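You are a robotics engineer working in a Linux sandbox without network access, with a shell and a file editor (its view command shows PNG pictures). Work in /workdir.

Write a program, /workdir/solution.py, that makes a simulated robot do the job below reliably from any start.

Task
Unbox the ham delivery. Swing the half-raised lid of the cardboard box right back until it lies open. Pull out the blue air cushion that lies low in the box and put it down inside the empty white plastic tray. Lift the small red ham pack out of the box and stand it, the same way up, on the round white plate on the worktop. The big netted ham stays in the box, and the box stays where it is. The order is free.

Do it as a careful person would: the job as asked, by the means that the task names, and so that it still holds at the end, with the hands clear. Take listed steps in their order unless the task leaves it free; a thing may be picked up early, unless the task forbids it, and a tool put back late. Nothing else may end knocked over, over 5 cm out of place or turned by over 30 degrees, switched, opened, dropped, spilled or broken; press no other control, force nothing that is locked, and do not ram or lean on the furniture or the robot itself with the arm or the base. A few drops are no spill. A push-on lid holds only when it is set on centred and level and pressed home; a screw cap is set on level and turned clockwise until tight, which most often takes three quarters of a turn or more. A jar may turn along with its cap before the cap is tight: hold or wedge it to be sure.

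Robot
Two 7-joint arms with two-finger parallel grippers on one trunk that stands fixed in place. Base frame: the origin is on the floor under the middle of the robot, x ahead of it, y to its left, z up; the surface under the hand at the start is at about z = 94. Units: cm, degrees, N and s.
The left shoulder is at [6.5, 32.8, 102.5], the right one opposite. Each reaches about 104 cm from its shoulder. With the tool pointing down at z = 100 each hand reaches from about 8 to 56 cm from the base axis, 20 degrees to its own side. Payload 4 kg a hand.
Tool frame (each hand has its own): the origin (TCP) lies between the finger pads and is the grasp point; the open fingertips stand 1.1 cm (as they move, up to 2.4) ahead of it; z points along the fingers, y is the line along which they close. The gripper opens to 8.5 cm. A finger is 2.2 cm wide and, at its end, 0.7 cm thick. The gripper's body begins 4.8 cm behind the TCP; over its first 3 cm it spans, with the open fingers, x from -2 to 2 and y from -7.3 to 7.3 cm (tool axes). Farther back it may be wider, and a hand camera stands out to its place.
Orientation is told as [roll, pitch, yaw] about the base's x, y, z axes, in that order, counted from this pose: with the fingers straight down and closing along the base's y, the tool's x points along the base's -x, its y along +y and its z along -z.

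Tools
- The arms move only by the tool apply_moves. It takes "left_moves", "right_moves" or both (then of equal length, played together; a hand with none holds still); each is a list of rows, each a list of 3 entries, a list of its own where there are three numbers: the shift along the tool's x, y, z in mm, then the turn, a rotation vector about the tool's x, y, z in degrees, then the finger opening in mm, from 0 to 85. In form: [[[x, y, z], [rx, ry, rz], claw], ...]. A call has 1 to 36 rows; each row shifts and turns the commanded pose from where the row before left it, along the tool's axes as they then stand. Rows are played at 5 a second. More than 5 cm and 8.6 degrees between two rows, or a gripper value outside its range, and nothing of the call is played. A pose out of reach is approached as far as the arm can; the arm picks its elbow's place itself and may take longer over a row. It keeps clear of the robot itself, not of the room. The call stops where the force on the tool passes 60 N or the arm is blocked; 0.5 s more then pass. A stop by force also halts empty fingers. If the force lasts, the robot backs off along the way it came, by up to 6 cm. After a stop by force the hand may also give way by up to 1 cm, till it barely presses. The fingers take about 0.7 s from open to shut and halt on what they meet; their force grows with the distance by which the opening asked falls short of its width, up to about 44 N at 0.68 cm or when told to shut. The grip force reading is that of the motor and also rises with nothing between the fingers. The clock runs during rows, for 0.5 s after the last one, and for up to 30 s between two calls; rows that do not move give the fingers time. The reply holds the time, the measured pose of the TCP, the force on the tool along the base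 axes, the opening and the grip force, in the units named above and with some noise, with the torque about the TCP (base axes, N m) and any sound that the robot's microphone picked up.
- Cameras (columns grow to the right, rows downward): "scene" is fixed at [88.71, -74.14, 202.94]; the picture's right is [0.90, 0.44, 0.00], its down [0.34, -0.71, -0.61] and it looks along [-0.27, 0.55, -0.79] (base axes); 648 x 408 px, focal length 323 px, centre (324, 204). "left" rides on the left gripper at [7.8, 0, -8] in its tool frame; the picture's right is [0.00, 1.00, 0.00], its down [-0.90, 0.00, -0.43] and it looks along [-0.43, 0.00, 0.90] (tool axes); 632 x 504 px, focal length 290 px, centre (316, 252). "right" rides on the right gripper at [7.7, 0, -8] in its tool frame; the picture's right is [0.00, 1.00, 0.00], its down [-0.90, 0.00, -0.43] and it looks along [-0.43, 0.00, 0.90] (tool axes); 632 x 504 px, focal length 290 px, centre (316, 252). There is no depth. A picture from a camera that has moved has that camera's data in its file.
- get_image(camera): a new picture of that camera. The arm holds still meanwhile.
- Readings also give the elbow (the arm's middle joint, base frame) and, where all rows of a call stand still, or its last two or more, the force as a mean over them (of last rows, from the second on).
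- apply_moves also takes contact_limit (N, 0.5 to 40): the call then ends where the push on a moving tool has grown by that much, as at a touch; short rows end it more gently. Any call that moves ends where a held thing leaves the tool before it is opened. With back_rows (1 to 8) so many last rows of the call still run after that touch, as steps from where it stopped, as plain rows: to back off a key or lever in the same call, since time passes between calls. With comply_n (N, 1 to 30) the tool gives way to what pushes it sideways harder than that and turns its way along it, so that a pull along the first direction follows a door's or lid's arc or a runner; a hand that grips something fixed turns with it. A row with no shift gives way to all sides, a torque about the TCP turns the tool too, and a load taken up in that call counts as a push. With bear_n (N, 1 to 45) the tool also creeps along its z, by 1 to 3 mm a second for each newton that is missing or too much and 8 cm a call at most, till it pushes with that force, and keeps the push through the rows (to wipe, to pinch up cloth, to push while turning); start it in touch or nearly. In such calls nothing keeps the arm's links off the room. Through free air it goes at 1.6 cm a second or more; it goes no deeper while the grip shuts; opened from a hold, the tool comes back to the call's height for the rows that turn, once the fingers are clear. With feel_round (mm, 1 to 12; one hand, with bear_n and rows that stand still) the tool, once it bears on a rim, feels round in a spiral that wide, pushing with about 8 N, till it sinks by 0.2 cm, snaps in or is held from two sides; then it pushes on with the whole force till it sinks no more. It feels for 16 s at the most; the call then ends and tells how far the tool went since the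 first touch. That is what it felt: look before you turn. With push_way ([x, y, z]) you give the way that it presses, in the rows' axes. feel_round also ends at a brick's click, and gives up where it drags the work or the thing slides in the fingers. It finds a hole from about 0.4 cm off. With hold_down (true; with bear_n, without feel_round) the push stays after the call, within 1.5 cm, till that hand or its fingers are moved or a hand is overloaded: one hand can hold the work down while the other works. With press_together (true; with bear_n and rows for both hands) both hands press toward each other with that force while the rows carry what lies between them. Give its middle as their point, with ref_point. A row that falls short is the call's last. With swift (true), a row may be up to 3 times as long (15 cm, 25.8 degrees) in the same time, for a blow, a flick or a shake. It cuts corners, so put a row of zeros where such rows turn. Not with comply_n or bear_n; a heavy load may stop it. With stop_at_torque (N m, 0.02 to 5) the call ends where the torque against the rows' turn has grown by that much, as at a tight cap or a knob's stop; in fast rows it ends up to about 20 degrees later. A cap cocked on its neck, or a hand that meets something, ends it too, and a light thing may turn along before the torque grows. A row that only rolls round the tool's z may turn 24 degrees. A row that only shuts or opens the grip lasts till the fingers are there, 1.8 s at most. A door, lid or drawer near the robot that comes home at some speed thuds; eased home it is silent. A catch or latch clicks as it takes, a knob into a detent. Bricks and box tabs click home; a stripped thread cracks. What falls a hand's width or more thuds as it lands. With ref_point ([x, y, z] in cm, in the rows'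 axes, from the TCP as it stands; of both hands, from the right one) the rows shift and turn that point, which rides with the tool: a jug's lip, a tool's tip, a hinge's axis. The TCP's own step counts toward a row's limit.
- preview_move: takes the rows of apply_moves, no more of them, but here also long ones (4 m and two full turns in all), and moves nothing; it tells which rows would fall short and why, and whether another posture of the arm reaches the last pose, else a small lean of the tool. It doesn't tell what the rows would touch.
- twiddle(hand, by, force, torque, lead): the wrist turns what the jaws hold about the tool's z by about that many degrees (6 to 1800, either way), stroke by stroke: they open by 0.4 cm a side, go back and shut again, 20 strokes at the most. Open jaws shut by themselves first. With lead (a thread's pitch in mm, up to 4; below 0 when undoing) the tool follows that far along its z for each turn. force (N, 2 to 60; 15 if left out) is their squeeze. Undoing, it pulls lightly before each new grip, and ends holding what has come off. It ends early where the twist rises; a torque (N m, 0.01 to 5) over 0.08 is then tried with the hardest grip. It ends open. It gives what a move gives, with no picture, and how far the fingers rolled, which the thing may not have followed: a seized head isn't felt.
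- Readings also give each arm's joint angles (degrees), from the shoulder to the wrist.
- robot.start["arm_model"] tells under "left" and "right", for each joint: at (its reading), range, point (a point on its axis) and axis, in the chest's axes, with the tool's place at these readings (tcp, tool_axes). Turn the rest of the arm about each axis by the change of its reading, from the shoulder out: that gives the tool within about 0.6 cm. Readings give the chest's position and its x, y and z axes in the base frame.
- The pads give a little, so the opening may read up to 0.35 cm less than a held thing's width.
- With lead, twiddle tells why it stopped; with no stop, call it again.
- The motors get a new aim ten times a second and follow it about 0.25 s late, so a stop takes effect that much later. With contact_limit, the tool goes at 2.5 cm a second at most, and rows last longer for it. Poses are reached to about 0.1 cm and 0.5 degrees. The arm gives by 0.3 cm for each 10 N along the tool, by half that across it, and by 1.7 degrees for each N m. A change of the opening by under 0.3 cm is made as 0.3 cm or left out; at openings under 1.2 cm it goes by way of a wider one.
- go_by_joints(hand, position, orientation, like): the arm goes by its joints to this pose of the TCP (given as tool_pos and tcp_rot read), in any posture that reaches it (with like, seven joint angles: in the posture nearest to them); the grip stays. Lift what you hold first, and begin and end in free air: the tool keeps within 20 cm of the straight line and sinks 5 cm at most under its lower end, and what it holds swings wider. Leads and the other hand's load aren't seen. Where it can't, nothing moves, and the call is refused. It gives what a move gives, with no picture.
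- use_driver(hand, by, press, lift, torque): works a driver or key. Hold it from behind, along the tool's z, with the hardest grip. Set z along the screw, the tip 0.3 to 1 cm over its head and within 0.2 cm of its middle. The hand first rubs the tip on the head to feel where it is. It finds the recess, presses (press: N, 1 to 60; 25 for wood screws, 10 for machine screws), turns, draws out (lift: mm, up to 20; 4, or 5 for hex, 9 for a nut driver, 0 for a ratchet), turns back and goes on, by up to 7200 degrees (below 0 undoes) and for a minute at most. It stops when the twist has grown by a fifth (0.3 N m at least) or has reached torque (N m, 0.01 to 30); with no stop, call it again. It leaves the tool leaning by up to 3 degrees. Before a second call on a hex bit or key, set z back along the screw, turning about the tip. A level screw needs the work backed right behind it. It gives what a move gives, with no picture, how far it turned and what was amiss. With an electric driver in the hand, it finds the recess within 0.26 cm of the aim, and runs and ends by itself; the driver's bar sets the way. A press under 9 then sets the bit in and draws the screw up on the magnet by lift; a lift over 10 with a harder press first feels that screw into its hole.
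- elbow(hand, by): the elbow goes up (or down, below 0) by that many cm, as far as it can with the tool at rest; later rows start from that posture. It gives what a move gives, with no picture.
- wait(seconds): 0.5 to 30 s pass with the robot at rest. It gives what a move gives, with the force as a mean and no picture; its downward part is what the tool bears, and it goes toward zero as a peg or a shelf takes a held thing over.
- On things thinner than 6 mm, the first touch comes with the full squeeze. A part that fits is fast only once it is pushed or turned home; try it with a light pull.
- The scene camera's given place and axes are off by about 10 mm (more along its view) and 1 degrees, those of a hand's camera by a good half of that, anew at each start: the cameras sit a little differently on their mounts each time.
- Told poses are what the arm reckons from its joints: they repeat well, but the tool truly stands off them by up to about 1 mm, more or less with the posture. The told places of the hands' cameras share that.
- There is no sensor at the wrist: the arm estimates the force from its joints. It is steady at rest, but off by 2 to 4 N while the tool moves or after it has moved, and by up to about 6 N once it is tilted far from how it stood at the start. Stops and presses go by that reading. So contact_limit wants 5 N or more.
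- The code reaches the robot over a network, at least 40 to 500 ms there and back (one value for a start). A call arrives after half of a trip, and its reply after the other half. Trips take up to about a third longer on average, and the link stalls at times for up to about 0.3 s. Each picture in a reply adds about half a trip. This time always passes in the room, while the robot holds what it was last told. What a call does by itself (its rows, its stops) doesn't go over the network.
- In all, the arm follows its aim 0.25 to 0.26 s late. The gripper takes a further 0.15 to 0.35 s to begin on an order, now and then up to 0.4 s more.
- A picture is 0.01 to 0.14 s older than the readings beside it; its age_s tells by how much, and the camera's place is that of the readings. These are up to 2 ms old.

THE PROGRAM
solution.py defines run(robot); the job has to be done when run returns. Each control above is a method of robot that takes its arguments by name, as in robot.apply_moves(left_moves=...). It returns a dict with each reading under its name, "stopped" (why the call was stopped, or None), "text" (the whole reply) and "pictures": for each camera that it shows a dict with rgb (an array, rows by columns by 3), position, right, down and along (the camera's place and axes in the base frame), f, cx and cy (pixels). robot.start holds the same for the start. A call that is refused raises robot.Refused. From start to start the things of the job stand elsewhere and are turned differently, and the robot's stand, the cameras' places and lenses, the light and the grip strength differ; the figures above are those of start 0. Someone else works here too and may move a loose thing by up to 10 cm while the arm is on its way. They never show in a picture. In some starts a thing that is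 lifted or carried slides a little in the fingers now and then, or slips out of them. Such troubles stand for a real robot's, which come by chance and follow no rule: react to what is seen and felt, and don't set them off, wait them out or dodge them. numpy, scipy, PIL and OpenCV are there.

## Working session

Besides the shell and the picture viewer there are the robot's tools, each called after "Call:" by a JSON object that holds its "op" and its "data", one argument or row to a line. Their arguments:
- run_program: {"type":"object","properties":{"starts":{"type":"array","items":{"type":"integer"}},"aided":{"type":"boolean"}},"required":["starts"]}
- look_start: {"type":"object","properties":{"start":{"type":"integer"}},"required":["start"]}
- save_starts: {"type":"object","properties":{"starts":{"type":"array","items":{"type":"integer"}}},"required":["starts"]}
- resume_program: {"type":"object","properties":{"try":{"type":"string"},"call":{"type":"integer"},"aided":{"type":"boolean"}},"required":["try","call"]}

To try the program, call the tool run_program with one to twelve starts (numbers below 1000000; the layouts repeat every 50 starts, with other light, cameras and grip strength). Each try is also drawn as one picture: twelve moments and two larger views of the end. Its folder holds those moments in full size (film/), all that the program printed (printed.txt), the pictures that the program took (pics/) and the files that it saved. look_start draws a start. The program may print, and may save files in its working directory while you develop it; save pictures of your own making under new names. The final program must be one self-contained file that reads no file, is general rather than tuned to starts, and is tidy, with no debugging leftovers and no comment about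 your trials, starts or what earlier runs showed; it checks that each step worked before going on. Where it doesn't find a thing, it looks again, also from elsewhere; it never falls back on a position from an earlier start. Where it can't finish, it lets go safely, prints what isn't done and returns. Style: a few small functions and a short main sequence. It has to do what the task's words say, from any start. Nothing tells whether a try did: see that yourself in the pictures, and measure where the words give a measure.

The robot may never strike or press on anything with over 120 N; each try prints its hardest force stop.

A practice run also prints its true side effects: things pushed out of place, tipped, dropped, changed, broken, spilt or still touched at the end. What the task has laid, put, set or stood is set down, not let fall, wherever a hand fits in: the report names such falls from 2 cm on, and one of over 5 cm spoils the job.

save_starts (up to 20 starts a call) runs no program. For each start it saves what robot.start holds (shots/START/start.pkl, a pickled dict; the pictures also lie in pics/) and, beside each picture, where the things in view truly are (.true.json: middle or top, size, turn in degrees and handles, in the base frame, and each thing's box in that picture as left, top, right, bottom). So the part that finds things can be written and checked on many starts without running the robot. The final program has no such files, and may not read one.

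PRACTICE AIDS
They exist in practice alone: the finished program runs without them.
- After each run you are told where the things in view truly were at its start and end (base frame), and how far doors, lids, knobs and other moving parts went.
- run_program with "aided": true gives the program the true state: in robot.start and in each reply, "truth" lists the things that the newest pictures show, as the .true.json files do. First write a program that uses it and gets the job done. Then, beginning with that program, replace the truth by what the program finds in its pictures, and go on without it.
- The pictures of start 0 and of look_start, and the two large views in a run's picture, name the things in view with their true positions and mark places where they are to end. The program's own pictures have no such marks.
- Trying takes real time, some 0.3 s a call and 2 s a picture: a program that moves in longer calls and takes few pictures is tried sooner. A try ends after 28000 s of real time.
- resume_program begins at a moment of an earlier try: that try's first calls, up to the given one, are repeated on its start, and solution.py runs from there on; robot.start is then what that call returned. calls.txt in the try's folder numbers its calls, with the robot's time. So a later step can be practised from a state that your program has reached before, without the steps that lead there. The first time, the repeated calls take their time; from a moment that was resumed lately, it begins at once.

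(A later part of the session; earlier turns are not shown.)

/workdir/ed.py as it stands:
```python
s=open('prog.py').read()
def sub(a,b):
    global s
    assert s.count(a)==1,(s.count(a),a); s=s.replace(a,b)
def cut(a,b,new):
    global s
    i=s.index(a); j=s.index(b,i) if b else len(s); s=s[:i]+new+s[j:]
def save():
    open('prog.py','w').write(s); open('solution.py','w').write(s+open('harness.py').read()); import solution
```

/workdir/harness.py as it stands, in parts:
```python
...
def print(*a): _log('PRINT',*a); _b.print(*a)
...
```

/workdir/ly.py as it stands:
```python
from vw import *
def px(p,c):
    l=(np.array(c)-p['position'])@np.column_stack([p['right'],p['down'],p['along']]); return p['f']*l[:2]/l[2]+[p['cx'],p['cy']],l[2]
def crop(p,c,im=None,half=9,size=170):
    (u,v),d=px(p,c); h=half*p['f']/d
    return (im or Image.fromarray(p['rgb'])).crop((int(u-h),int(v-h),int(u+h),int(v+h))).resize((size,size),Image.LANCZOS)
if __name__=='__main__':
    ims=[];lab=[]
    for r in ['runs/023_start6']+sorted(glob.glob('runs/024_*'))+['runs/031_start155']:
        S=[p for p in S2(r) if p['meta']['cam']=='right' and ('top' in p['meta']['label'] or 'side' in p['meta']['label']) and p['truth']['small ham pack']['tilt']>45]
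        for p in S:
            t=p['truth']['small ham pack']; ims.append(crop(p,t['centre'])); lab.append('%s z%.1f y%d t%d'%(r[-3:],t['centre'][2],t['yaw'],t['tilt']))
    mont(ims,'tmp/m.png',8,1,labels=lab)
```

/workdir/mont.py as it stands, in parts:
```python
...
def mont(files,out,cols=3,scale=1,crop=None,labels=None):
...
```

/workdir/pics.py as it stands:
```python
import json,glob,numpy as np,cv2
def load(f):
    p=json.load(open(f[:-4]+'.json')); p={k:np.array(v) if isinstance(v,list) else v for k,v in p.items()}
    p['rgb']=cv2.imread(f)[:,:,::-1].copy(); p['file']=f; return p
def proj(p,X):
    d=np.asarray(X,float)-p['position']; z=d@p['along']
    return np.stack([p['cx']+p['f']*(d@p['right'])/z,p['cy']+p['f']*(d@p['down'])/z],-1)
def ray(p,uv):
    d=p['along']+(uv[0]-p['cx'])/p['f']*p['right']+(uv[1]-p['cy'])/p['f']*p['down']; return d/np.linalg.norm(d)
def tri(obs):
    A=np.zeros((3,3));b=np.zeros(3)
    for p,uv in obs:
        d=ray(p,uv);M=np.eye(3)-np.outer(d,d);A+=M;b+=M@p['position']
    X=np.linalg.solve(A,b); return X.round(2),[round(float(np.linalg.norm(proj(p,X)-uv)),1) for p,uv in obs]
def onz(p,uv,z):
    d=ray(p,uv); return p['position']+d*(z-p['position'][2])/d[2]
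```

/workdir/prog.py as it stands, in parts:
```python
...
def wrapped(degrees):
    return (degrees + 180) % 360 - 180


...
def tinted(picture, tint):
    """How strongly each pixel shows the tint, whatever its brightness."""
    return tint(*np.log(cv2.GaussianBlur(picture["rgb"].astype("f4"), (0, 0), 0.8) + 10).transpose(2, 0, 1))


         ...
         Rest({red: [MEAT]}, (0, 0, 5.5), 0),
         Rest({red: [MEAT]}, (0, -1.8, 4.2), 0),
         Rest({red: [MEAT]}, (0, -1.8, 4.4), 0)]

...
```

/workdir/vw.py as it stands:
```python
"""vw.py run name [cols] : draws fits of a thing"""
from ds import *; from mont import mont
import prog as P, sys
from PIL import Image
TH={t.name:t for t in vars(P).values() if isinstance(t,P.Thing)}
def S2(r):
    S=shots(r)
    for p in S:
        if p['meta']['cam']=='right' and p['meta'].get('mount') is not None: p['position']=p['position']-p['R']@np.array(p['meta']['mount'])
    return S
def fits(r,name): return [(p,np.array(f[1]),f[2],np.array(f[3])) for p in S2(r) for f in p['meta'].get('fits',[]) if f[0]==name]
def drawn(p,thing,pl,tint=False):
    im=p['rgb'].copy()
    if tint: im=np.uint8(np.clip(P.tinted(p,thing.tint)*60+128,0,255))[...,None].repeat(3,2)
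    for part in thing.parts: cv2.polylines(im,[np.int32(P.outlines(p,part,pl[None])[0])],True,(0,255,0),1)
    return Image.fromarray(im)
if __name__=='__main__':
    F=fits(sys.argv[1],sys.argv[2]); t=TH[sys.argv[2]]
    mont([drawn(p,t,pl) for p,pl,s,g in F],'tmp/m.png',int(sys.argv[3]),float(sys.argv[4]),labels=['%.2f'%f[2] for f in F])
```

```bash
cd /workdir; cat p4.py; cat p3.py; cat lg.sh; cat sm.py; ls runs; ls
```

```text
def _probe(robot):
    global find
    arm,watcher=Arm(robot,'right'),Arm(robot,'left')
    watcher.follow(stepped([(watcher.position, watcher.axes), LOOKOUT], 3.5)); arm.go_home()
    box=find_box(arm); open_lid(arm,watcher,box); move_cushion(arm,box)
    rng=np.random.default_rng(int(abs(robot.start['pictures']['scene']['position'][0])*1000))
    def tr(lab,rest):
        arm.look(); _pics[-1].update(label=lab,rest=rest,mount=arm.mount_error); t=_T['small ham pack']; c=t['centre']
        _log('   TR',lab,rest,c,t['yaw'],t['tilt'])
        if (t['tilt']>45)!=(rest>0): raise Setback('unexpected rest')
        yaw=wrapped(t['yaw']-[90,185,0,0,180][rest]) if rest!=2 else st['yaw']
        _pics[-1]['yaw']=yaw
        return np.array([*c[:2],94.4 if c[0]>50 else 94.6,yaw,rest])
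    def views(p,name):
        rest=int(p[4])
        arm.move(overlook(p+np.array([*rng.uniform(-5,5,2),0,0,0]))); tr(name+' top',rest)
        arm.move(lean(np.array([*p[:2],99]),turn(Z,rng.uniform(-60,30))@turn(Y,rng.uniform(-25,0))@turn(X,rng.uniform(-10,25))@ACROSS,(-0.7,0,22))); tr(name+' side',rest)
        arm.move(backed(pack_grip(p,box),11)); return tr(name+' hover',rest)
    def up(): let_go(arm); arm.rise()
    st={'yaw':0}
    plate=find(arm,PLATE,over_worktop())
    arm.move(overlook(at(box,(-12,-8,0)))); p=tr('first',0)
    arm.move(backed(pack_grip(p,box),11)); bring_to_plate(arm,p,plate,box); up()
    for rest in rng.permutation([1,2,3,4]).tolist():
        arm.move(overlook(plate)); p=tr('U plate',0); p=views(p,'U plate')
        want=[0,0,180,-90,90][rest]; d=wrapped(want-p[3])
        for k in range(2):
            if abs(d)<8: break
            y0=[y for y in (wrapped(p[3]),wrapped(p[3]+180)) if -175<y<62]
            opts=[(y,dd) for y in y0 for dd in (d,d-360,d+360) if -200<y+dd<62]
            y,dd=min(opts,key=lambda o:abs(o[1])) if opts else (y0[0],(60 if y0[0]<-55 else -170)-y0[0])
            R=turn(Z,p[3])@turn(Y,-7)@turn(Z,y-p[3])@ACROSS; g=at(p,RESTS[0].grip)
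            arm.move(backed((g,R),12)); take(arm,(g,R),62,(g+4*Z,R))
            g=plate[:3]+(0,0,7.5); arm.move((g+4*Z,turn(Z,dd/2)@R),(g+4*Z,turn(Z,dd)@R)); set_down(arm,(g,turn(Z,dd)@R)); up()
            arm.move((arm.position,turn(Z,(y+dd)/2)@ACROSS),overlook(plate)); p=tr('U turned',0); d=wrapped(want-p[3])
        _,along,h=RESTS[rest].grip; R=turn(X,65)@ACROSS; g=p[:3]+(0,3.5-h,5.6+along)
        arm.move((g+(0,-10,14),R),backed((g,R),10)); take(arm,(g,R),62,(g+9*Z,R))
        R=turn(Y,RESTS[rest].roll)@turn(X,-25)@ACROSS; g=plate[:3]+RESTS[rest].grip+(0,0,.6)
        arm.move((g+10*Z,R)); set_down(arm,(g,R)); up(); st['yaw']=0
        arm.move(overlook(plate)); p=tr('L plate',rest); p=views(p,'L plate')
        # into the box and out again
        yaw=rng.uniform(-60,50) if rest<3 else rng.choice([rng.uniform(-100,-60),rng.uniform(-30,50)])
        q=np.array([*at(box,(rng.uniform(-21,-15),rng.uniform(-7.5,-6),.4)),yaw,rest]); G=pack_grip(q,box)
        rel=turn(Z,-yaw)@G[1]; g=at(p,RESTS[rest].grip); R=turn(Z,p[3])@rel
        if rel[1,0]<0: R=R@turn(Z,180); G=(G[0],G[1]@turn(Z,180))
        arm.move(backed((g,R),10)); take(arm,(g,R),62,(np.array([*g[:2],CLEAR]),R))
        arm.move((np.array([*G[0][:2],CLEAR]),G[1])); set_down(arm,G); up(); st['yaw']=yaw
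        arm.move(overlook(q)); p=tr('L box',rest); p=views(p,'L box')
        bring_to_plate(arm,p,plate,box); up(); st['yaw']=5
        arm.move(overlook(plate)); p=tr('L plate',rest); arm.move(backed(pack_grip(p,box),11)); p=tr('L plate hover',rest)
        stand_up(arm,p,plate,box); up()
    arm.move(overlook(plate)); p=tr('U plate',0)
def _probe(robot):
    arm=Arm(robot,'right'); arm.grip(85); arm.rise()
    def tr(lab):
        arm.look(); _pics[-1]['label']=lab; _pics[-1]['mount']=arm.mount_error; t=_T['small ham pack']; _log('   TR',lab,t['centre'],t['yaw'],t['tilt']); return np.array(t['centre']),t['yaw']
    def views(c,name):
        arm.move(overlook(c)); tr(name+' top')
        for k,Q in enumerate((turn(Y,-25)@turn(X,-15)@ACROSS,turn(X,35)@ACROSS,turn(Z,-50)@turn(X,10)@ACROSS)):
            arm.move(lean(np.array([*c[:2],99]),Q,(-0.7,0,22))); tr(name+' side%d'%k)
    arm.move(overlook(np.array([58,-50]))); arm.look()
    arm.move(overlook(np.array([38,-12]))); arm.look(); pl=np.array([*_T['side plate']['centre'][:2],94])
    arm.move(overlook(np.array([70,-20]))); c,yaw=tr('first')
    if _T['small ham pack']['tilt']<45: return
    views(c,'L1 box')
    yaw=(yaw+90)%180-90
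    g,R=lean(c+turn(Z,yaw)@(0,-.5,1.3),turn(Z,yaw)@turn(X,5)@ACROSS)
    arm.move(backed((g,R),12)); tr('L1 box hover')
    take(arm,(g,R),62,(g+(0,-.5,6),R)); tr('held')
    arm.move((g+(-1.5,0,12),R),(g+(-6,0,22),R),step=1.5); tr('held')
    R=turn(X,5)@turn(Y,7)@ACROSS
    arm.move((pl+(0,0,27),R)); tr('held')
    set_down(arm,(pl+(0,0,5.6),R)); tr('held'); let_go(arm); arm.rise(); c,yaw=tr('laid')
    views(c,'L1 plate')
    yaw=(yaw+90)%180-90
    R=turn(Z,yaw)@turn(Y,10)@turn(X,-25)@ACROSS; g=c+[0,.5,1.0]
    arm.move(backed((g,R),12)); tr('L1 plate hover')
    take(arm,(g,R),62,(g+(0,0,10),R)); tr('held')
    R=turn(X,65)@ACROSS
    arm.move((pl+(0,-1,16),R)); tr('turned')
    set_down(arm,(pl+(0,-1,6.9),R)); tr('stood'); let_go(arm); arm.move((pl+(0,-10,27),turn(X,30)@ACROSS))
    c,yaw=tr('stood'); views(c,'U plate')
grep -v 'SETBACK stopped' runs/$1/log.txt | awk '/TR first/{f=1} f' | grep -v 'Traceback\|^  File\|^    \|FIT' | grep -vE 'TR . (plate|box) (top|side)|e=0\.[0-4] .*gap=8\.[45][0-9]* gf=[0-9.]+ q=\[[^]]*\] $|grip 8|TR U plate' | sed -E 's/ gf=[0-9.]+//; s/, /,/g; s/ q=\[[^]]*\]//; s/\.0([],])/\1/g; s/!! stopped in row [0-9]+ \(right hand\): the (force|held).*/!!\1/' | awk '!/^t=.* r p=.*gap=[5-7]\.[0-9]+ $/ || /e=[1-9]/'
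"""short summary of runs: sm.py prefix"""
import sys,glob,re,json,numpy as np
for r in sorted(glob.glob('runs/%s*'%sys.argv[1]),key=lambda r:int(r.split('start')[1])):
    try: L=open(r+'/log.txt').read().split('\n')
    except Exception as e: print(r,'no log'); continue
    P=json.load(open(r+'/pics.json')); o=[]
    key={'tray':'cutlery tray','plate':'side plate','cushion':'short air cushion','ham pack':'small ham pack','lying cushion':'short air cushion'}
    for p in P:
        for n,pl,s,g in p.get('fits',[]):
            if n=='fingers' or p['cam']=='scene': continue
            t=p['truth'].get(key.get(n)); e=''
            if t: e='/%.1f'%np.linalg.norm(np.array(pl[:2])-t['centre'][:2])
            o.append(f"{n[:2]}{s:.2f}{e}".replace('0.','.'))
    print(r[5:],' '.join(o))
    for l in L:
        if ('!!' in l and 'force on the tool changed' not in l) or 'PRINT' in l or ('SETBACK' in l and 'stopped' not in l) or 'Error' in l or 'thud' in l: print('     ',re.sub(r' q=\[.*?\]','',l)[:170])
002_start1
003_start1
004_start1
005_start1
006_start1
007_start0
008_start1
009_start0
010_start2
010_start3
010_start8
010_start9
011_start10
011_start11
011_start12
011_start4
011_start5
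011_start6
011_start7
011_start8
012_start2
014_start6
015_start6
016_start13
016_start14
016_start15
016_start16
016_start17
016_start18
016_start19
016_start4
017_start15
018_start50
019_start51
019_start52
019_start53
019_start54
019_start55
019_start56
020_start57
020_start58
020_start59
020_start60
020_start61
020_start62
020_start63
020_start64
020_start65
020_start66
020_start67
020_start68
021_start58
021_start6
022_start6
023_start6
024_start100
024_start101
024_start102
024_start103
024_start104
024_start105
025_start106
025_start107
025_start108
025_start109
025_start110
025_start111
025_start112
025_start113
025_start114
025_start115
025_start116
025_start117
026_start108
026_start109
026_start110
026_start112
026_start113
027_start109
027_start112
028_start109
028_start110
028_start112
029_start108
029_start109
029_start110
029_start112
030_start150
030_start151
030_start152
030_start153
030_start154
030_start155
030_start156
030_start157
030_start158
030_start159
030_start160
030_start161
031_start155
032_start200
032_start201
bx.py
ds.py
ed.py
ev.py
harness.py
head.py
kin.py
lg.sh
lib.py
ly.py
mont.py
p1.py
p2.py
p3.py
p4.py
per.py
pics
pics.py
pr.sh
prog.py
runs
shots
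sm.py
solution.py
start0
t1.py
t10.py
t11.py
t12.py
t13.py
t14.py
t2.py
t3.py
t4.py
t5.py
t6.py
t7.py
t8.py
t9.py
tmp
tr.py
vw.py
x1.py
x10.py
x11.py
x12.py
x13.py
x14.py
x2.py
x3.py
x4.py
x5.py
x6.py
x7.py
x8.py
x9.py
```

```bash
cd /workdir; cat ds.py; cat mont.py; python - <<'E'
from vw import *
for r in ['runs/023_start6']+sorted(glob.glob('runs/024_*'))+['runs/031_start155','runs/032_start200','runs/032_start201']:
    S=[p for p in S2(r) if p['meta']['cam']=='right' and p['meta']['label'] and 'small ham pack' in p['truth']]
    print(r,len(S),[(p['meta']['label'],p['meta'].get('rest'),int(p['truth']['small ham pack']['yaw'])) for p in S if p['truth']['small ham pack']['tilt']>45 and p['meta']['label'] not in('held','turned')][::3])
E
```

```text
import json,glob,numpy as np,cv2
from pics import *
def runs(pat='runs/01[46]_*'): return sorted(glob.glob(pat))
def shots(run,*labels):
    P=json.load(open(run+'/pics.json')); F=[f for f in sorted(glob.glob(run+'/pics/*.png')) if '/000_' not in f]
    F=F[-len(P):]
    out=[]
    for m,f in zip(P,F):
        if not labels or m['label'] in labels:
            p=load(f); p['meta']=m; p['truth']=m['truth']; p['p']=np.array(m['p']); p['R']=np.array(m['R']); out.append(p)
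    return out
import per,functools
@functools.cache
def calib(run):
    return per.fit([per.in_tool(p) for p in shots(run,'tray','lid') if p['meta']['cam']=='right'][:2],per.grey,per.FINGERS,[0,0,0,0],[1.8,1.5,1.8,0],.3,.03)[0][:3]
def cshots(run,*labels):
    S=shots(run,*labels)
    for p in S:
        if p['meta']['cam']=='right': p['position']=p['position']-p['R']@calib(run)
    return S
import sys
from PIL import Image, ImageDraw
def mont(files,out,cols=3,scale=1,crop=None,labels=None):
    ims=[Image.open(f).convert('RGB') if isinstance(f,str) else f for f in files]
    if crop: ims=[i.crop(crop) for i in ims]
    ims=[i.resize((int(i.width*scale),int(i.height*scale)),Image.LANCZOS) for i in ims]
    w=max(i.width for i in ims);h=max(i.height for i in ims)
    rows=(len(ims)+cols-1)//cols
    M=Image.new('RGB',(w*cols,h*rows))
    d=ImageDraw.Draw(M)
    for k,i in enumerate(ims):
        M.paste(i,(k%cols*w,k//cols*h))
        d.text((k%cols*w+3,k//cols*h+3),str(labels[k]) if labels else (files[k][-32:] if isinstance(files[k],str) else str(k)),fill=(255,255,0))
    M.save(out)
if __name__=='__main__':
    mont(sys.argv[4:],sys.argv[1],int(sys.argv[2]),float(sys.argv[3]))
runs/023_start6 11 [('dropped', None, 170), ('box side1', None, 170)]
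runs/024_start100 6 [('dropped 10', None, 119), ('side1', None, 119)]
runs/024_start101 9 [('dropped 8', None, 85), ('side1', None, 85)]
runs/024_start102 6 [('dropped 10', None, 166), ('side1', None, 166)]
runs/024_start103 8 [('dropped 9', None, 92), ('side1', None, 92)]
runs/024_start104 7 [('dropped 7', None, 95), ('side1', None, 95)]
runs/024_start105 6 [('dropped 10', None, 89), ('side1', None, 89)]
runs/031_start155 24 [('first', None, 166), ('L1 box side1', None, 166), ('laid', None, -176), ('L1 plate side1', None, -176)]
runs/032_start200 46 [('L plate', 1, -175), ('L plate hover', 1, -175), ('L box side', 1, 155), ('L plate hover', 1, -168), ('L plate side', 3, -3), ('L box top', 3, -19), ('L plate', 3, 5), ('L plate top', 4, 177), ('L box', 4, 104), ('L box hover', 4, 104)]
runs/032_start201 28 [('L plate', 1, -175), ('L plate hover', 1, -175), ('L box side', 1, 127), ('L plate hover', 1, -169), ('L plate side', 3, -2), ('L box top', 3, -1)]
```

```bash
cd /workdir; cat > lab.py <<'E'
"""labelled pack views: (picture, place[5], label, run)"""
from ly import *
import pickle,os
OFF=[90,185,0,0,180]
def build():
    out=[]
    hand={'023_start6':4,'024_start100':4,'024_start101':3,'024_start102':1,'024_start103':3,'024_start104':3,'024_start105':3,'031_start155':1}
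    for r in sorted(glob.glob('runs/0[2-9]*')):
        n=r[5:]
        if not os.path.exists(r+'/pics.json'): continue
        M=json.load(open(r+'/pics.json'))
        if n not in hand and not any('rest' in m for m in M): continue
        for p in S2(r):
            m=p['meta']; t=p['truth'].get('small ham pack')
            if m['cam']!='right' or not m['label'] or not t or m['label'] in('held','turned') or m['gap']<8.3: continue
            rest=m.get('rest',hand.get(n) if t['tilt']>45 else 0)
            if (t['tilt']>45)!=(rest>0) or 20<t['tilt']<70: continue
            yaw=P.wrapped(t['yaw']-OFF[rest]); c=t['centre']
            (u,v),d=px(p,c)
            if not(20<u<610 and 20<v<480): continue
            out.append((dict((k,p[k]) for k in('rgb','position','right','down','along','f','cx','cy')),np.array([*c[:2],94.4 if c[0]>50 else 94.6,yaw,rest]),m['label'],n,t))
    pickle.dump(out,open('tmp/lab.pkl','wb')); return out
def get(): return pickle.load(open('tmp/lab.pkl','rb'))
if __name__=='__main__':
    L=build(); print([sum(l[1][4]==k for l in L) for k in range(5)])
E
python lab.py; python - <<'E'
from lab import *
L=get()
ims=[];lb=[]
for k in (1,3,4):
    S=[l for l in L if l[1][4]==k and ('plate' in l[2] or 'box' in l[2] or 'side' in l[2])]
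    S=[S[i] for i in np.linspace(0,len(S)-1,14).astype(int)]
    for p,pl,lab,n,t in S:
        ims.append(crop(p,t['centre'],size=200)); lb.append('%d %s y%d z%.1f t%d'%(k,n[-3:],pl[3],t['centre'][2]-pl[2],t['tilt']))
mont(ims,'tmp/m.png',7,1,labels=lb)
E
```

```text
[np.int64(48), np.int64(37), np.int64(0), np.int64(38), np.int64(21)]
```

View /workdir/tmp/m.png

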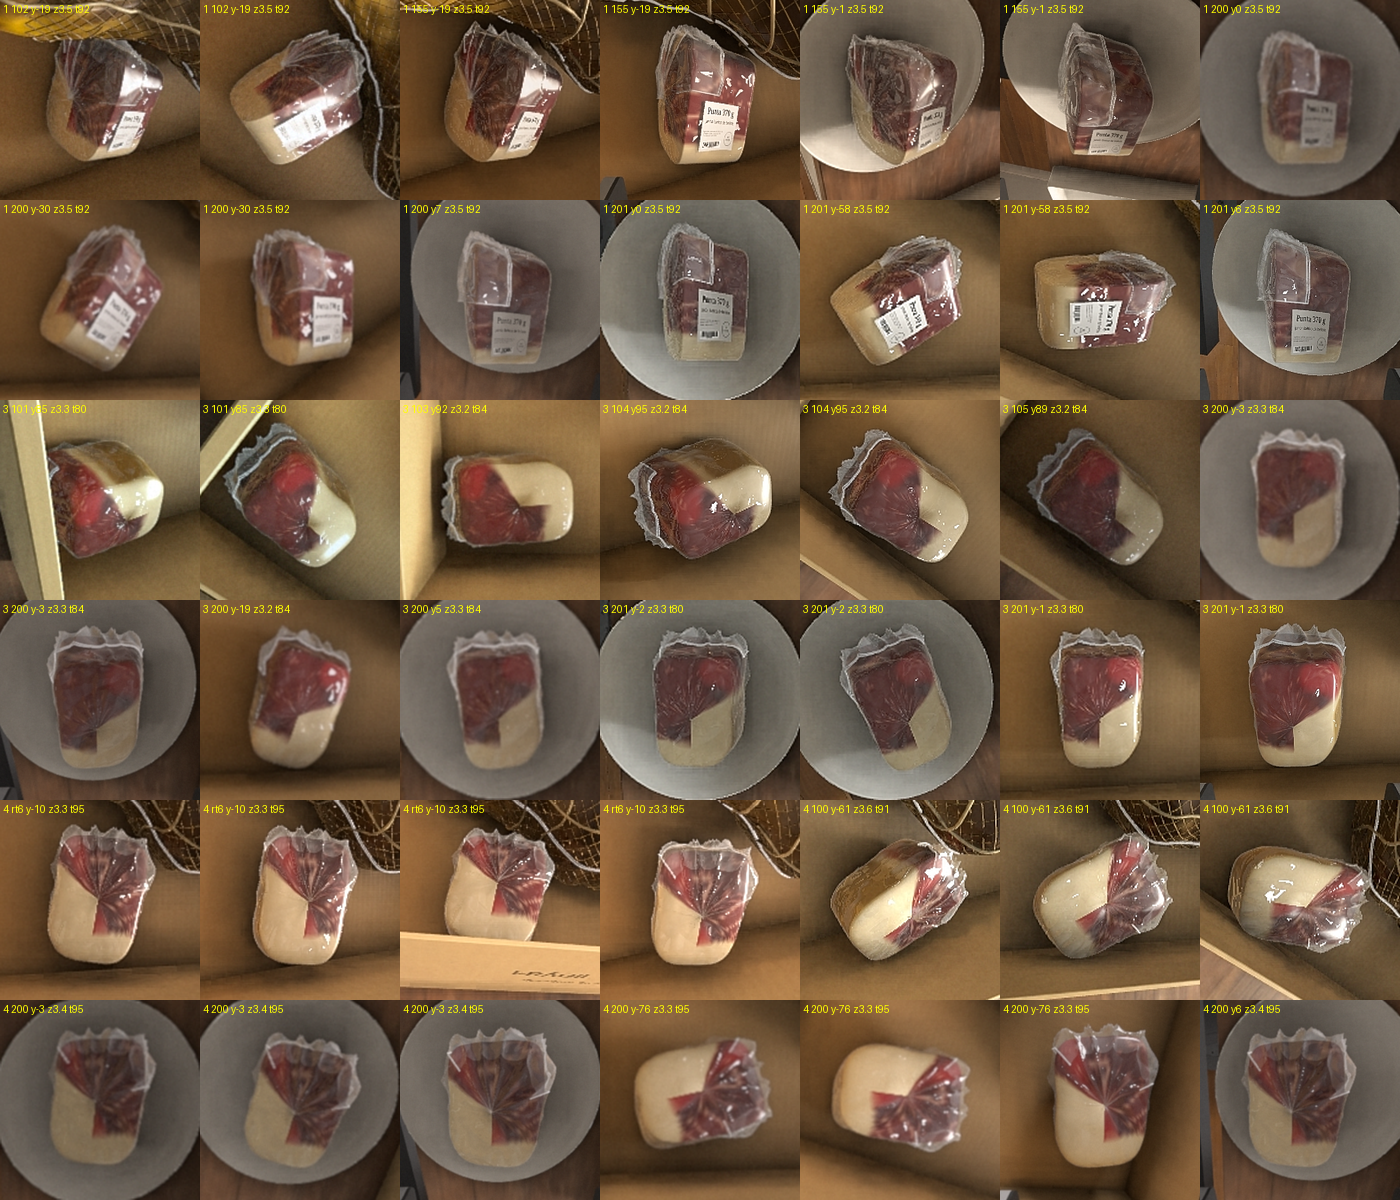

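```bash
cd /workdir; python - <<'E'
from ed import *
sub("(0, -1.8, 4.2), 0)","(0, -2.6, 3.6), 0)")
sub("(0, -1.8, 4.4), 0)]","(0, -2.8, 3.8), 0)]")
save()
E
sed -i 's/for rest in rng.permutation(\[1,2,3,4\]).tolist():/for rest in [2]+rng.permutation([3,4]).tolist()+[2]:/' p4.py; grep -n "for rest" p4.py; cat prog.py harness.py p4.py > solution.py
```

```text
24:    for rest in [2]+rng.permutation([3,4]).tolist()+[2]:
```

Call:
{"op": "run_program", "data": {
  "starts": [202,203,204],
  "aided": true
}}

```text
start 202: the program crashed; ended at 430 s after 217 calls; force stops 0; side effects: ham tip tipped; box is still touched; picture: runs/033_start202/film.png
truly, at the start (base frame, cm): box lid middle [81.8, -3.4, 123.2], turned to 70.6 degrees (shut 0.0, open 197.0); small ham pack middle [71.8, -23.6, 100.0], turned 90.0 degrees; side plate middle [38.5, -15.0, 95.0], turned 90.0 degrees; short air cushion middle [55.0, -13.5, 100.1]; cutlery tray middle [44.8, -48.3, 96.0], turned 162.0 degrees; far side flap middle [49.8, -8.7, 120.8], turned to 19.5 degrees (shut 0.0, open 80.0); far tuck tab middle [48.8, -15.8, 139.3], turned to 24.0 degrees (shut 0.0, open 80.0)
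truly, at the end (base frame, cm): box lid middle [81.8, 16.6, 103.6], turned to 198.2 degrees (shut 0.0, open 197.0); small ham pack middle [65.0, -21.0, 97.7], turned 8.0 degrees; side plate middle [38.5, -15.0, 95.0], turned 90.0 degrees; short air cushion middle [49.9, -47.1, 97.3]; cutlery tray middle [44.8, -48.3, 96.0], turned 162.0 degrees; cardboard box middle [81.8, -13.7, 101.1], turned 90.0 degrees; netted ham middle [80.9, -9.9, 100.6], turned 90.0 degrees; far tuck tab middle [48.8, 36.8, 103.7], turned to 24.0 degrees (shut 0.0, open 80.0); delivery note middle [87.7, -47.3, 94.3], its own corners [[92.8, -54.7, 94.2], [92.8, -54.7, 94.2], [92.8, -54.7, 94.1], [92.8, -54.7, 94.2]], 27% lying open; clear document bag middle [89.2, -47.3, 94.2], its own corners [[79.3, -38.0, 94.1], [79.8, -57.0, 94.1], [98.4, -56.5, 94.3], [97.9, -37.6, 94.3]], 100% lying open; far side flap middle [49.8, 18.0, 109.3], turned to 19.5 degrees (shut 0.0, open 80.0)
truly, parts that move: box lid turns from 0 (shut) to 197 (open) degrees: 70.6 at the start, 70.6 to 198.3 on the way, 198.2 at the end; far side flap turns from 0 (shut) to 80 (open) degrees: 19.5 at the start, 19.5 to 19.5 on the way, 19.5 at the end; far tuck tab turns from 0 (shut) to 80 (open) degrees: 24 at the start, 24 to 24 on the way, 24 at the end; front flap turns from 90 (shut) to 21 (open) degrees: 22 at the start, 22 to 22 on the way, 22 at the end
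Traceback (most recent call last):
  File "solution.py", line 563, in run
    try: (globals().get('_probe') or _run)(_Robot(robot))
         ~~~~~~~~~~~~~~~~~~~~~~~~~~~~~~~~~^^^^^^^^^^^^^^^
  File "solution.py", line 615, in _probe
    bring_to_plate(arm,p,plate,box); up(); st['yaw']=5
    ~~~~~~~~~~~~~~^^^^^^^^^^^^^^^^^
  File "solution.py", line 442, in bring_to_plate
    take(arm, (position, axes), 62, *[(position + shift, axes) for shift in ((-1.5, 1, 10), (-6, 1, CLEAR - position[2]))])
    ~~~~^^^^^^^^^^^^^^^^^^^^^^^^^^^^^^^^^^^^^^^^^^^^^^^^^^^^^^^^^^^^^^^^^^^^^^^^^^^^^^^^^^^^^^^^^^^^^^^^^^^^^^^^^^^^^^^^^^^
  File "solution.py", line 330, in take
    arm.move(pose, step=1, contact_limit=8)
    ~~~~~~~~^^^^^^^^^^^^^^^^^^^^^^^^^^^^^^^
  File "solution.py", line 532, in _mv
    try: return _move(s,*poses,**k)
                ~~~~~^^^^^^^^^^^^^^
  File "solution.py", line 267, in move
    self.follow(stepped([here, *(lean(*pose) for pose in way)], step), **options)
    ~~~~~~~~~~~^^^^^^^^^^^^^^^^^^^^^^^^^^^^^^^^^^^^^^^^^^^^^^^^^^^^^^^^^^^^^^^^^^
  File "solution.py", line 260, in follow
    self.note(self.robot.apply_moves(**{f"{self.side}_moves": rows[first:first + 36]}, **options))
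    ~~~~~~~~~^^^^^^^^^^^^^^^^^^^^^^^^^^^^^^^^^^^^^^^^^^^^^^^^^^^^^^^^^^^^^^^^^^^^^^^^^^^^^^^^^^^^^
  File "solution.py", line 527, in _nt
    def _nt(s,r): s.reply=r; _arms[s.side]=s; _note(s,r)
                                              ~~~~~^^^^^
  File "solution.py", line 249, in note
    raise Setback(reply["stopped"])
<run_path>.Setback: stopped in row 6 (right hand): the force on the tool changed by as much as was asked; the commanded pose now lies on the row's line, as far along as the tool got

start 203: the program crashed; ended at 244 s after 117 calls; force stops 0; side effects: ham tip tipped; small ham pack was let fall 3 cm into its place; picture: runs/033_start203/film.png
truly, at the start (base frame, cm): box lid middle [81.8, 6.6, 123.2], turned to 70.6 degrees (shut 0.0, open 197.0); small ham pack middle [71.8, -13.6, 100.0], turned 90.0 degrees; side plate middle [37.4, -16.7, 95.0], turned -177.0 degrees; short air cushion middle [55.0, -3.5, 100.1]; cutlery tray middle [57.1, -44.4, 96.0], turned 4.0 degrees; far side flap middle [49.8, 1.3, 120.8], turned to 19.5 degrees (shut 0.0, open 80.0); far tuck tab middle [48.8, -5.8, 139.3], turned to 24.0 degrees (shut 0.0, open 80.0)
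truly, at the end (base frame, cm): box lid middle [81.8, 26.6, 103.6], turned to 198.3 degrees (shut 0.0, open 197.0); small ham pack middle [67.0, -11.1, 98.3], turned -97.0 degrees; side plate middle [37.4, -16.7, 95.0], turned -177.0 degrees; short air cushion middle [61.4, -41.8, 97.3]; cutlery tray middle [57.1, -44.4, 96.0], turned 4.0 degrees; cardboard box middle [81.8, -3.7, 101.1], turned 90.0 degrees; netted ham middle [80.9, 0.1, 100.6], turned 90.0 degrees; far tuck tab middle [48.8, 46.8, 103.7], turned to 24.0 degrees (shut 0.0, open 80.0); far side flap middle [49.8, 28.0, 109.3], turned to 19.5 degrees (shut 0.0, open 80.0); delivery note middle [87.7, -37.3, 94.3], its own corners [[92.8, -44.7, 94.2], [92.8, -44.7, 94.2], [92.8, -44.7, 94.1], [92.8, -44.7, 94.2]], 27% lying open; clear document bag middle [89.2, -37.3, 94.2], its own corners [[79.3, -28.0, 94.1], [79.8, -47.0, 94.1], [98.4, -46.5, 94.3], [97.9, -27.6, 94.3]], 100% lying open
truly, parts that move: box lid turns from 0 (shut) to 197 (open) degrees: 70.6 at the start, 70.6 to 198.3 on the way, 198.3 at the end; far side flap turns from 0 (shut) to 80 (open) degrees: 19.5 at the start, 19.5 to 19.5 on the way, 19.5 at the end; far tuck tab turns from 0 (shut) to 80 (open) degrees: 24 at the start, 24 to 24 on the way, 24 at the end; front flap turns from 90 (shut) to 21 (open) degrees: 22 at the start, 22 to 22 on the way, 22 at the end
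Traceback (most recent call last):
  File "solution.py", line 563, in run
    try: (globals().get('_probe') or _run)(_Robot(robot))
         ~~~~~~~~~~~~~~~~~~~~~~~~~~~~~~~~~^^^^^^^^^^^^^^^
  File "solution.py", line 615, in _probe
    bring_to_plate(arm,p,plate,box); up(); st['yaw']=5
    ~~~~~~~~~~~~~~^^^^^^^^^^^^^^^^^
  File "solution.py", line 442, in bring_to_plate
    take(arm, (position, axes), 62, *[(position + shift, axes) for shift in ((-1.5, 1, 10), (-6, 1, CLEAR - position[2]))])
    ~~~~^^^^^^^^^^^^^^^^^^^^^^^^^^^^^^^^^^^^^^^^^^^^^^^^^^^^^^^^^^^^^^^^^^^^^^^^^^^^^^^^^^^^^^^^^^^^^^^^^^^^^^^^^^^^^^^^^^^
  File "solution.py", line 337, in take
    arm.move(*way_up, step=1.5)
    ~~~~~~~~^^^^^^^^^^^^^^^^^^^
  File "solution.py", line 532, in _mv
    try: return _move(s,*poses,**k)
                ~~~~~^^^^^^^^^^^^^^
  File "solution.py", line 267, in move
    self.follow(stepped([here, *(lean(*pose) for pose in way)], step), **options)
    ~~~~~~~~~~~^^^^^^^^^^^^^^^^^^^^^^^^^^^^^^^^^^^^^^^^^^^^^^^^^^^^^^^^^^^^^^^^^^
  File "solution.py", line 260, in follow
    self.note(self.robot.apply_moves(**{f"{self.side}_moves": rows[first:first + 36]}, **options))
    ~~~~~~~~~^^^^^^^^^^^^^^^^^^^^^^^^^^^^^^^^^^^^^^^^^^^^^^^^^^^^^^^^^^^^^^^^^^^^^^^^^^^^^^^^^^^^^
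  File "solution.py", line 527, in _nt
    def _nt(s,r): s.reply=r; _arms[s.side]=s; _note(s,r)
                                              ~~~~~^^^^^
  File "solution.py", line 249, in note
    raise Setback(reply["stopped"])
<run_path>.Setback: stopped in row 6 (right hand): the held thing left the tool; the commanded pose is now the measured one

start 204: the program ran to its end; ended at 850 s after 451 calls; force stops 0; side effects: none; picture: runs/033_start204/film.png
truly, at the start (base frame, cm): box lid middle [81.8, -3.4, 123.2], turned to 70.6 degrees (shut 0.0, open 197.0); small ham pack middle [71.8, -23.6, 100.0], turned 90.0 degrees; side plate middle [38.5, -15.0, 95.0], turned 90.0 degrees; short air cushion middle [55.0, -13.5, 100.1]; cutlery tray middle [50.1, -54.1, 96.0], turned -177.0 degrees; far side flap middle [49.8, -8.7, 120.8], turned to 19.5 degrees (shut 0.0, open 80.0); far tuck tab middle [48.8, -15.8, 139.3], turned to 24.0 degrees (shut 0.0, open 80.0)
truly, at the end (base frame, cm): box lid middle [81.8, 16.6, 103.6], turned to 198.2 degrees (shut 0.0, open 197.0); small ham pack middle [38.5, -14.0, 100.2], turned -87.0 degrees; side plate middle [38.5, -15.0, 95.0], turned 90.0 degrees; short air cushion middle [54.4, -52.0, 97.4]; cutlery tray middle [50.1, -54.1, 96.0], turned -177.0 degrees; far tuck tab middle [48.8, 36.8, 103.8], turned to 24.1 degrees (shut 0.0, open 80.0); far side flap middle [49.8, 17.9, 109.3], turned to 19.6 degrees (shut 0.0, open 80.0)
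truly, parts that move: box lid turns from 0 (shut) to 197 (open) degrees: 70.6 at the start, 70.6 to 198.3 on the way, 198.2 at the end; far side flap turns from 0 (shut) to 80 (open) degrees: 19.5 at the start, 19.5 to 19.6 on the way, 19.6 at the end; far tuck tab turns from 0 (shut) to 80 (open) degrees: 24 at the start, 24 to 24.1 on the way, 24.1 at the end; front flap turns from 90 (shut) to 21 (open) degrees: 22 at the start, 22 to 22 on the way, 22 at the end
```

```bash
cd /workdir; for r in 202 203; do echo == $r; sh lg.sh 033_start$r | cut -c1-170 | tail -22; done; echo == 204; sh lg.sh 033_start204 | grep -E 'TR|grip' | cut -c1-100 | tail -70
```

```text
== 202
t=277.5 r p=[37.8,-16.6,100.3] e=2.1 r=[0,65,-90] F=[2,1.2,-4.3] gap=6.84 !!force
t=299.7 grip 62 gap=6.92 F=[-0.7,-0.3,0.8]
t=312.0 r p=[37.8,-14.7,101.5] e=2.0 r=[-7,-0,100] F=[1.1,-0.7,-2.4] gap=6.92 !!force
t=313.2 r p=[37.8,-14.7,101.5] e=2.0 r=[-7,-0,100] F=[-0.3,-0.5,-2.5] gap=6.92 !!force
   TR U turned 0 [37.8,-14.5,100.2] 99.0 0
t=333.9 grip 62 gap=6.96 F=[0.1,0,-0.1]
t=344.2 r p=[37.7,-14.7,101.6] e=2.1 r=[7,0,-180] F=[0.5,-1.1,-2.7] gap=6.96 !!force
t=345.4 r p=[37.7,-14.7,101.6] e=2.1 r=[7,0,-180] F=[-0.6,-0.3,-1.7] gap=6.96 !!force
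   TR U turned 0 [37.8,-14.7,100.2] 1.0 0
t=364.4 grip 62 gap=7.72 F=[2.2,-1.4,0.5]
t=375.0 r p=[37.7,-17.3,98.7] e=2.5 r=[-0,-25,-90] F=[-0.3,1.1,-3.4] gap=7.57 !!force
t=376.2 r p=[37.6,-17.3,98.6] e=2.5 r=[0,-25,-90] F=[-0.6,0.6,-4.7] gap=7.57 !!force
   TR L plate 3 [37.7,-14.8,97.9] -3.0 84
   TR L plate hover 3 [37.7,-14.8,97.9] -3.0 84
t=397.6 grip 62 gap=7.51 F=[-0.6,-1,-0.4]
t=410.7 r p=[65.6,-23.3,99.8] e=3.8 r=[0,-0,-82] F=[-0.2,-0.7,-1.9] gap=7.51 !!force
t=411.9 r p=[65.6,-23.3,99.7] e=3.7 r=[0,-0,-82] F=[-0.7,1.5,-2.2] gap=7.51 !!force
   TR L box 3 [65,-21,97.7] 8.0 80
   TR L box hover 3 [65,-21,97.7] 8.0 80
t=430.3 r p=[65.4,-23.6,99.7] e=1.7 r=[0,-0,-82] F=[-0.6,0.7,2] gap=8.52 !!force
<run_path>.Setback: stopped in row 6 (right hand): the force on the tool changed by as much as was asked; the commanded pose now lies on the row's line,as far along as th

== 203
   TR first 0 [71.8,-13.6,100] 90.0 0
t=92.9 grip 62 gap=6.91 F=[1.5,-0.5,1.4]
t=109.0 r p=[37.7,-16.4,101.7] e=2.2 r=[7,-4,-86] F=[0.8,-0.3,-1.6] gap=6.91 !!force
t=110.2 r p=[37.7,-16.4,101.7] e=2.2 r=[7,-4,-86] F=[1.6,-0.5,-2.3] gap=6.91 !!force
t=132.2 grip 62 gap=6.91 F=[0.9,0.4,0.4]
t=144.9 r p=[37.4,-15.8,101.6] e=2.1 r=[7,-0,90] F=[1.3,0.9,-2.8] gap=6.91 !!force
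t=146.2 r p=[37.4,-15.8,101.6] e=2.1 r=[7,0,90] F=[1.6,0.7,-2.1] gap=6.91 !!force
   TR U turned 0 [37.3,-15.8,100.2] -91.0 0
t=170.0 grip 62 gap=6.72 F=[2.6,-1.4,-1.7]
t=181.5 r p=[37.3,-15.8,100.7] e=2.6 r=[-0,-25,-90] F=[1.2,-1,-2.9] gap=6.69 !!force
t=182.7 r p=[37.4,-15.8,100.7] e=2.6 r=[-0,-25,-90] F=[1.4,-1,-2.4] gap=6.69 !!force
   TR L plate 2 [37.6,-16,98.6] -71.0 80
   TR L plate hover 2 [37.6,-16,98.6] -71.0 80
t=205.0 grip 62 gap=6.88 F=[1.9,0.5,0]
t=218.5 r p=[66.3,-10.1,100.6] e=2.7 r=[4,4,-120] F=[0.9,-0.1,-1.6] gap=6.56 !!force
t=219.8 r p=[66.2,-10.2,100.6] e=2.7 r=[4,4,-120] F=[0.7,-0.1,-2.7] gap=6.56 !!force
   TR L box 2 [66.6,-10.9,98.3] -97.0 80
   TR L box hover 2 [66.6,-10.9,98.3] -97.0 80
t=241.8 grip 62 gap=6.85 F=[1.7,1.8,1.4]
t=243.7 r p=[65.4,-10.1,107.7] e=14.1 r=[8,4,-120] F=[0.5,0.4,-1.1] gap=6.11 !!held
<run_path>.Setback: stopped in row 6 (right hand): the held thing left the tool; the commanded pose is now the measured one

== 204
   TR first 0 [71.8,-23.6,100] 90.0 0
t=92.4 grip 62 gap=6.91 F=[0.9,0.8,-0.6]
t=128.0 grip 62 gap=6.97 F=[-2,0.2,2]
   TR U turned 0 [38.5,-14.5,100.2] -89.0 0
t=162.7 grip 62 gap=6.68 F=[-1.9,0.2,-1]
t=164.1 grip 57 gap=6.68 F=[-1.9,0.1,-1]
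   TR L plate 2 [38.8,-14.5,98.6] -69.0 80
   TR L plate hover 2 [38.8,-14.5,98.6] -69.0 80
t=195.4 grip 62 gap=6.8 F=[0.2,1.4,-0.2]
   TR L box 2 [63.9,-21.4,98.3] -32.0 80
   TR L box hover 2 [63.9,-21.4,98.3] -32.0 80
t=230.6 grip 62 gap=6.77 F=[0.2,0.9,1.1]
   TR L plate 2 [38.1,-14.6,98.6] -63.0 80
   TR L plate hover 2 [38.1,-14.6,98.6] -63.0 80
t=262.6 grip 62 gap=6.84 F=[-0.6,1.4,0]
t=295.5 grip 62 gap=6.97 F=[0.6,1.5,-1]
   TR U turned 0 [38.5,-14.3,100.2] 101.0 0
t=329.1 grip 62 gap=6.91 F=[-0.6,-1.4,-0.8]
   TR U turned 0 [38.6,-14.5,100.2] -1.0 0
t=359.3 grip 62 gap=7.76 F=[-0.8,-1.9,0.5]
   TR L plate 3 [38.6,-14.7,97.9] -2.0 84
   TR L plate hover 3 [38.6,-14.7,97.9] -2.0 84
t=392.9 grip 62 gap=7.52 F=[0.6,0.8,0.6]
   TR L box 3 [62,-21.3,97.6] -91.0 84
   TR L box hover 3 [62,-21.3,97.6] -91.0 84
t=432.1 grip 62 gap=7.52 F=[0.4,1,1.8]
   TR L plate 3 [37.5,-12.6,97.9] 5.0 80
   TR L plate hover 3 [37.5,-12.6,97.9] 5.0 80
t=475.4 grip 62 gap=7.96 F=[0.5,2.2,1.4]
t=508.9 grip 62 gap=6.97 F=[-0.8,0.4,-0.1]
   TR U turned 0 [38.3,-14.3,100.2] 150.0 0
t=541.2 grip 62 gap=6.97 F=[0.1,-0.5,-0.7]
   TR U turned 0 [38.3,-14.3,100.2] 180.0 0
t=569.8 grip 62 gap=7.92 F=[0.3,-1.1,-0.5]
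   TR L plate 4 [38.2,-13.8,98] 176.0 95
   TR L plate hover 4 [38.2,-13.8,98] 176.0 95
t=601.5 grip 62 gap=7.52 F=[-0.1,-0.1,0.5]
   TR L box 4 [66.8,-20.6,97.7] 162.0 95
   TR L box hover 4 [66.8,-20.6,97.7] 162.0 95
t=636.0 grip 62 gap=7.63 F=[0.3,0.8,0]
   TR L plate 4 [36.9,-14.5,98] -174.0 95
   TR L plate hover 4 [36.9,-14.5,98] -174.0 95
t=668.4 grip 62 gap=8.35 F=[0.4,1.4,-0.5]
t=702.4 grip 62 gap=6.91 F=[0.2,0.4,1.5]
   TR U turned 0 [38.4,-14.5,100.2] -90.0 0
t=730.6 grip 62 gap=6.71 F=[-0.7,-1.2,-0.6]
   TR L plate 2 [38.7,-14.7,98.6] -71.0 80
   TR L plate hover 2 [38.7,-14.7,98.6] -71.0 80
t=762.4 grip 62 gap=6.88 F=[0,1.1,0.7]
   TR L box 2 [65.1,-21.5,98.3] -95.0 80
   TR L box hover 2 [65.1,-21.5,98.3] -95.0 80
t=796.2 grip 62 gap=6.88 F=[-0.4,-0.1,0.1]
   TR L plate 2 [38,-14.7,98.6] -66.0 80
   TR L plate hover 2 [38,-14.7,98.6] -66.0 80
t=828.2 grip 62 gap=6.84 F=[0.6,1.2,-0.4]
```

```bash
cd /workdir; ls runs/033_start202/film | tail -4; python - <<'E'
from mont import *
import glob
f=sorted(glob.glob('runs/033_start202/film/*'))
im=Image.open('runs/033_start202/film.png'); print(im.size)
w,h=im.size
im.crop((0,h*3//5,w,h)).save('tmp/m.png')
E
```

```text
08_244s.png
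09_287s.png
10_363s.png
11_430s.png
(1280, 1000)
```

View /workdir/tmp/m.png

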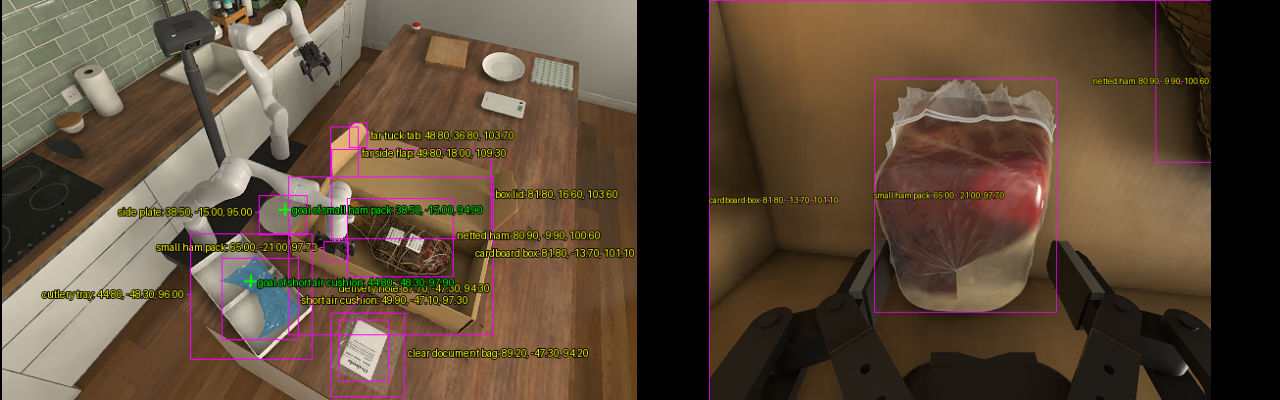

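```bash
cd /workdir; sed -i 's/OFF=\[90,185,0,0,180\]/OFF=[90,185,-70,0,180]/' lab.py; python lab.py; python - <<'E'
from lab import *
L=get()
ims=[];lb=[]
S=[l for l in L if l[1][4]==2]
S=[S[i] for i in np.linspace(0,len(S)-1,7).astype(int)]
for k in (0,1,3,4): 
    T=[l for l in L if l[1][4]==k]; S+=[T[i] for i in np.linspace(0,len(T)-1,7).astype(int)[[1,5]]]
S=S[:14]
def tt(p,t): return Image.fromarray(np.uint8(np.clip(t*60+128,0,255))).convert('RGB')
for row in (S[:7],S[7:]):
  for f in (None,P.red,P.cream):
    for p,pl,lab,n,t in row:
        im=None if f is None else tt(p,P.tinted(p,f)-(0 if f is P.red else np.median(P.tinted(p,f))))
        ims.append(crop(p,t['centre'],im,size=180)); lb.append('%d %s y%d z%.1f t%d'%(pl[4],n[-3:],pl[3],t['centre'][2]-pl[2],t['tilt']))
mont(ims,'tmp/m.png',7,1,labels=lb)
E
```

```text
[np.int64(90), np.int64(37), np.int64(38), np.int64(56), np.int64(31)]
```

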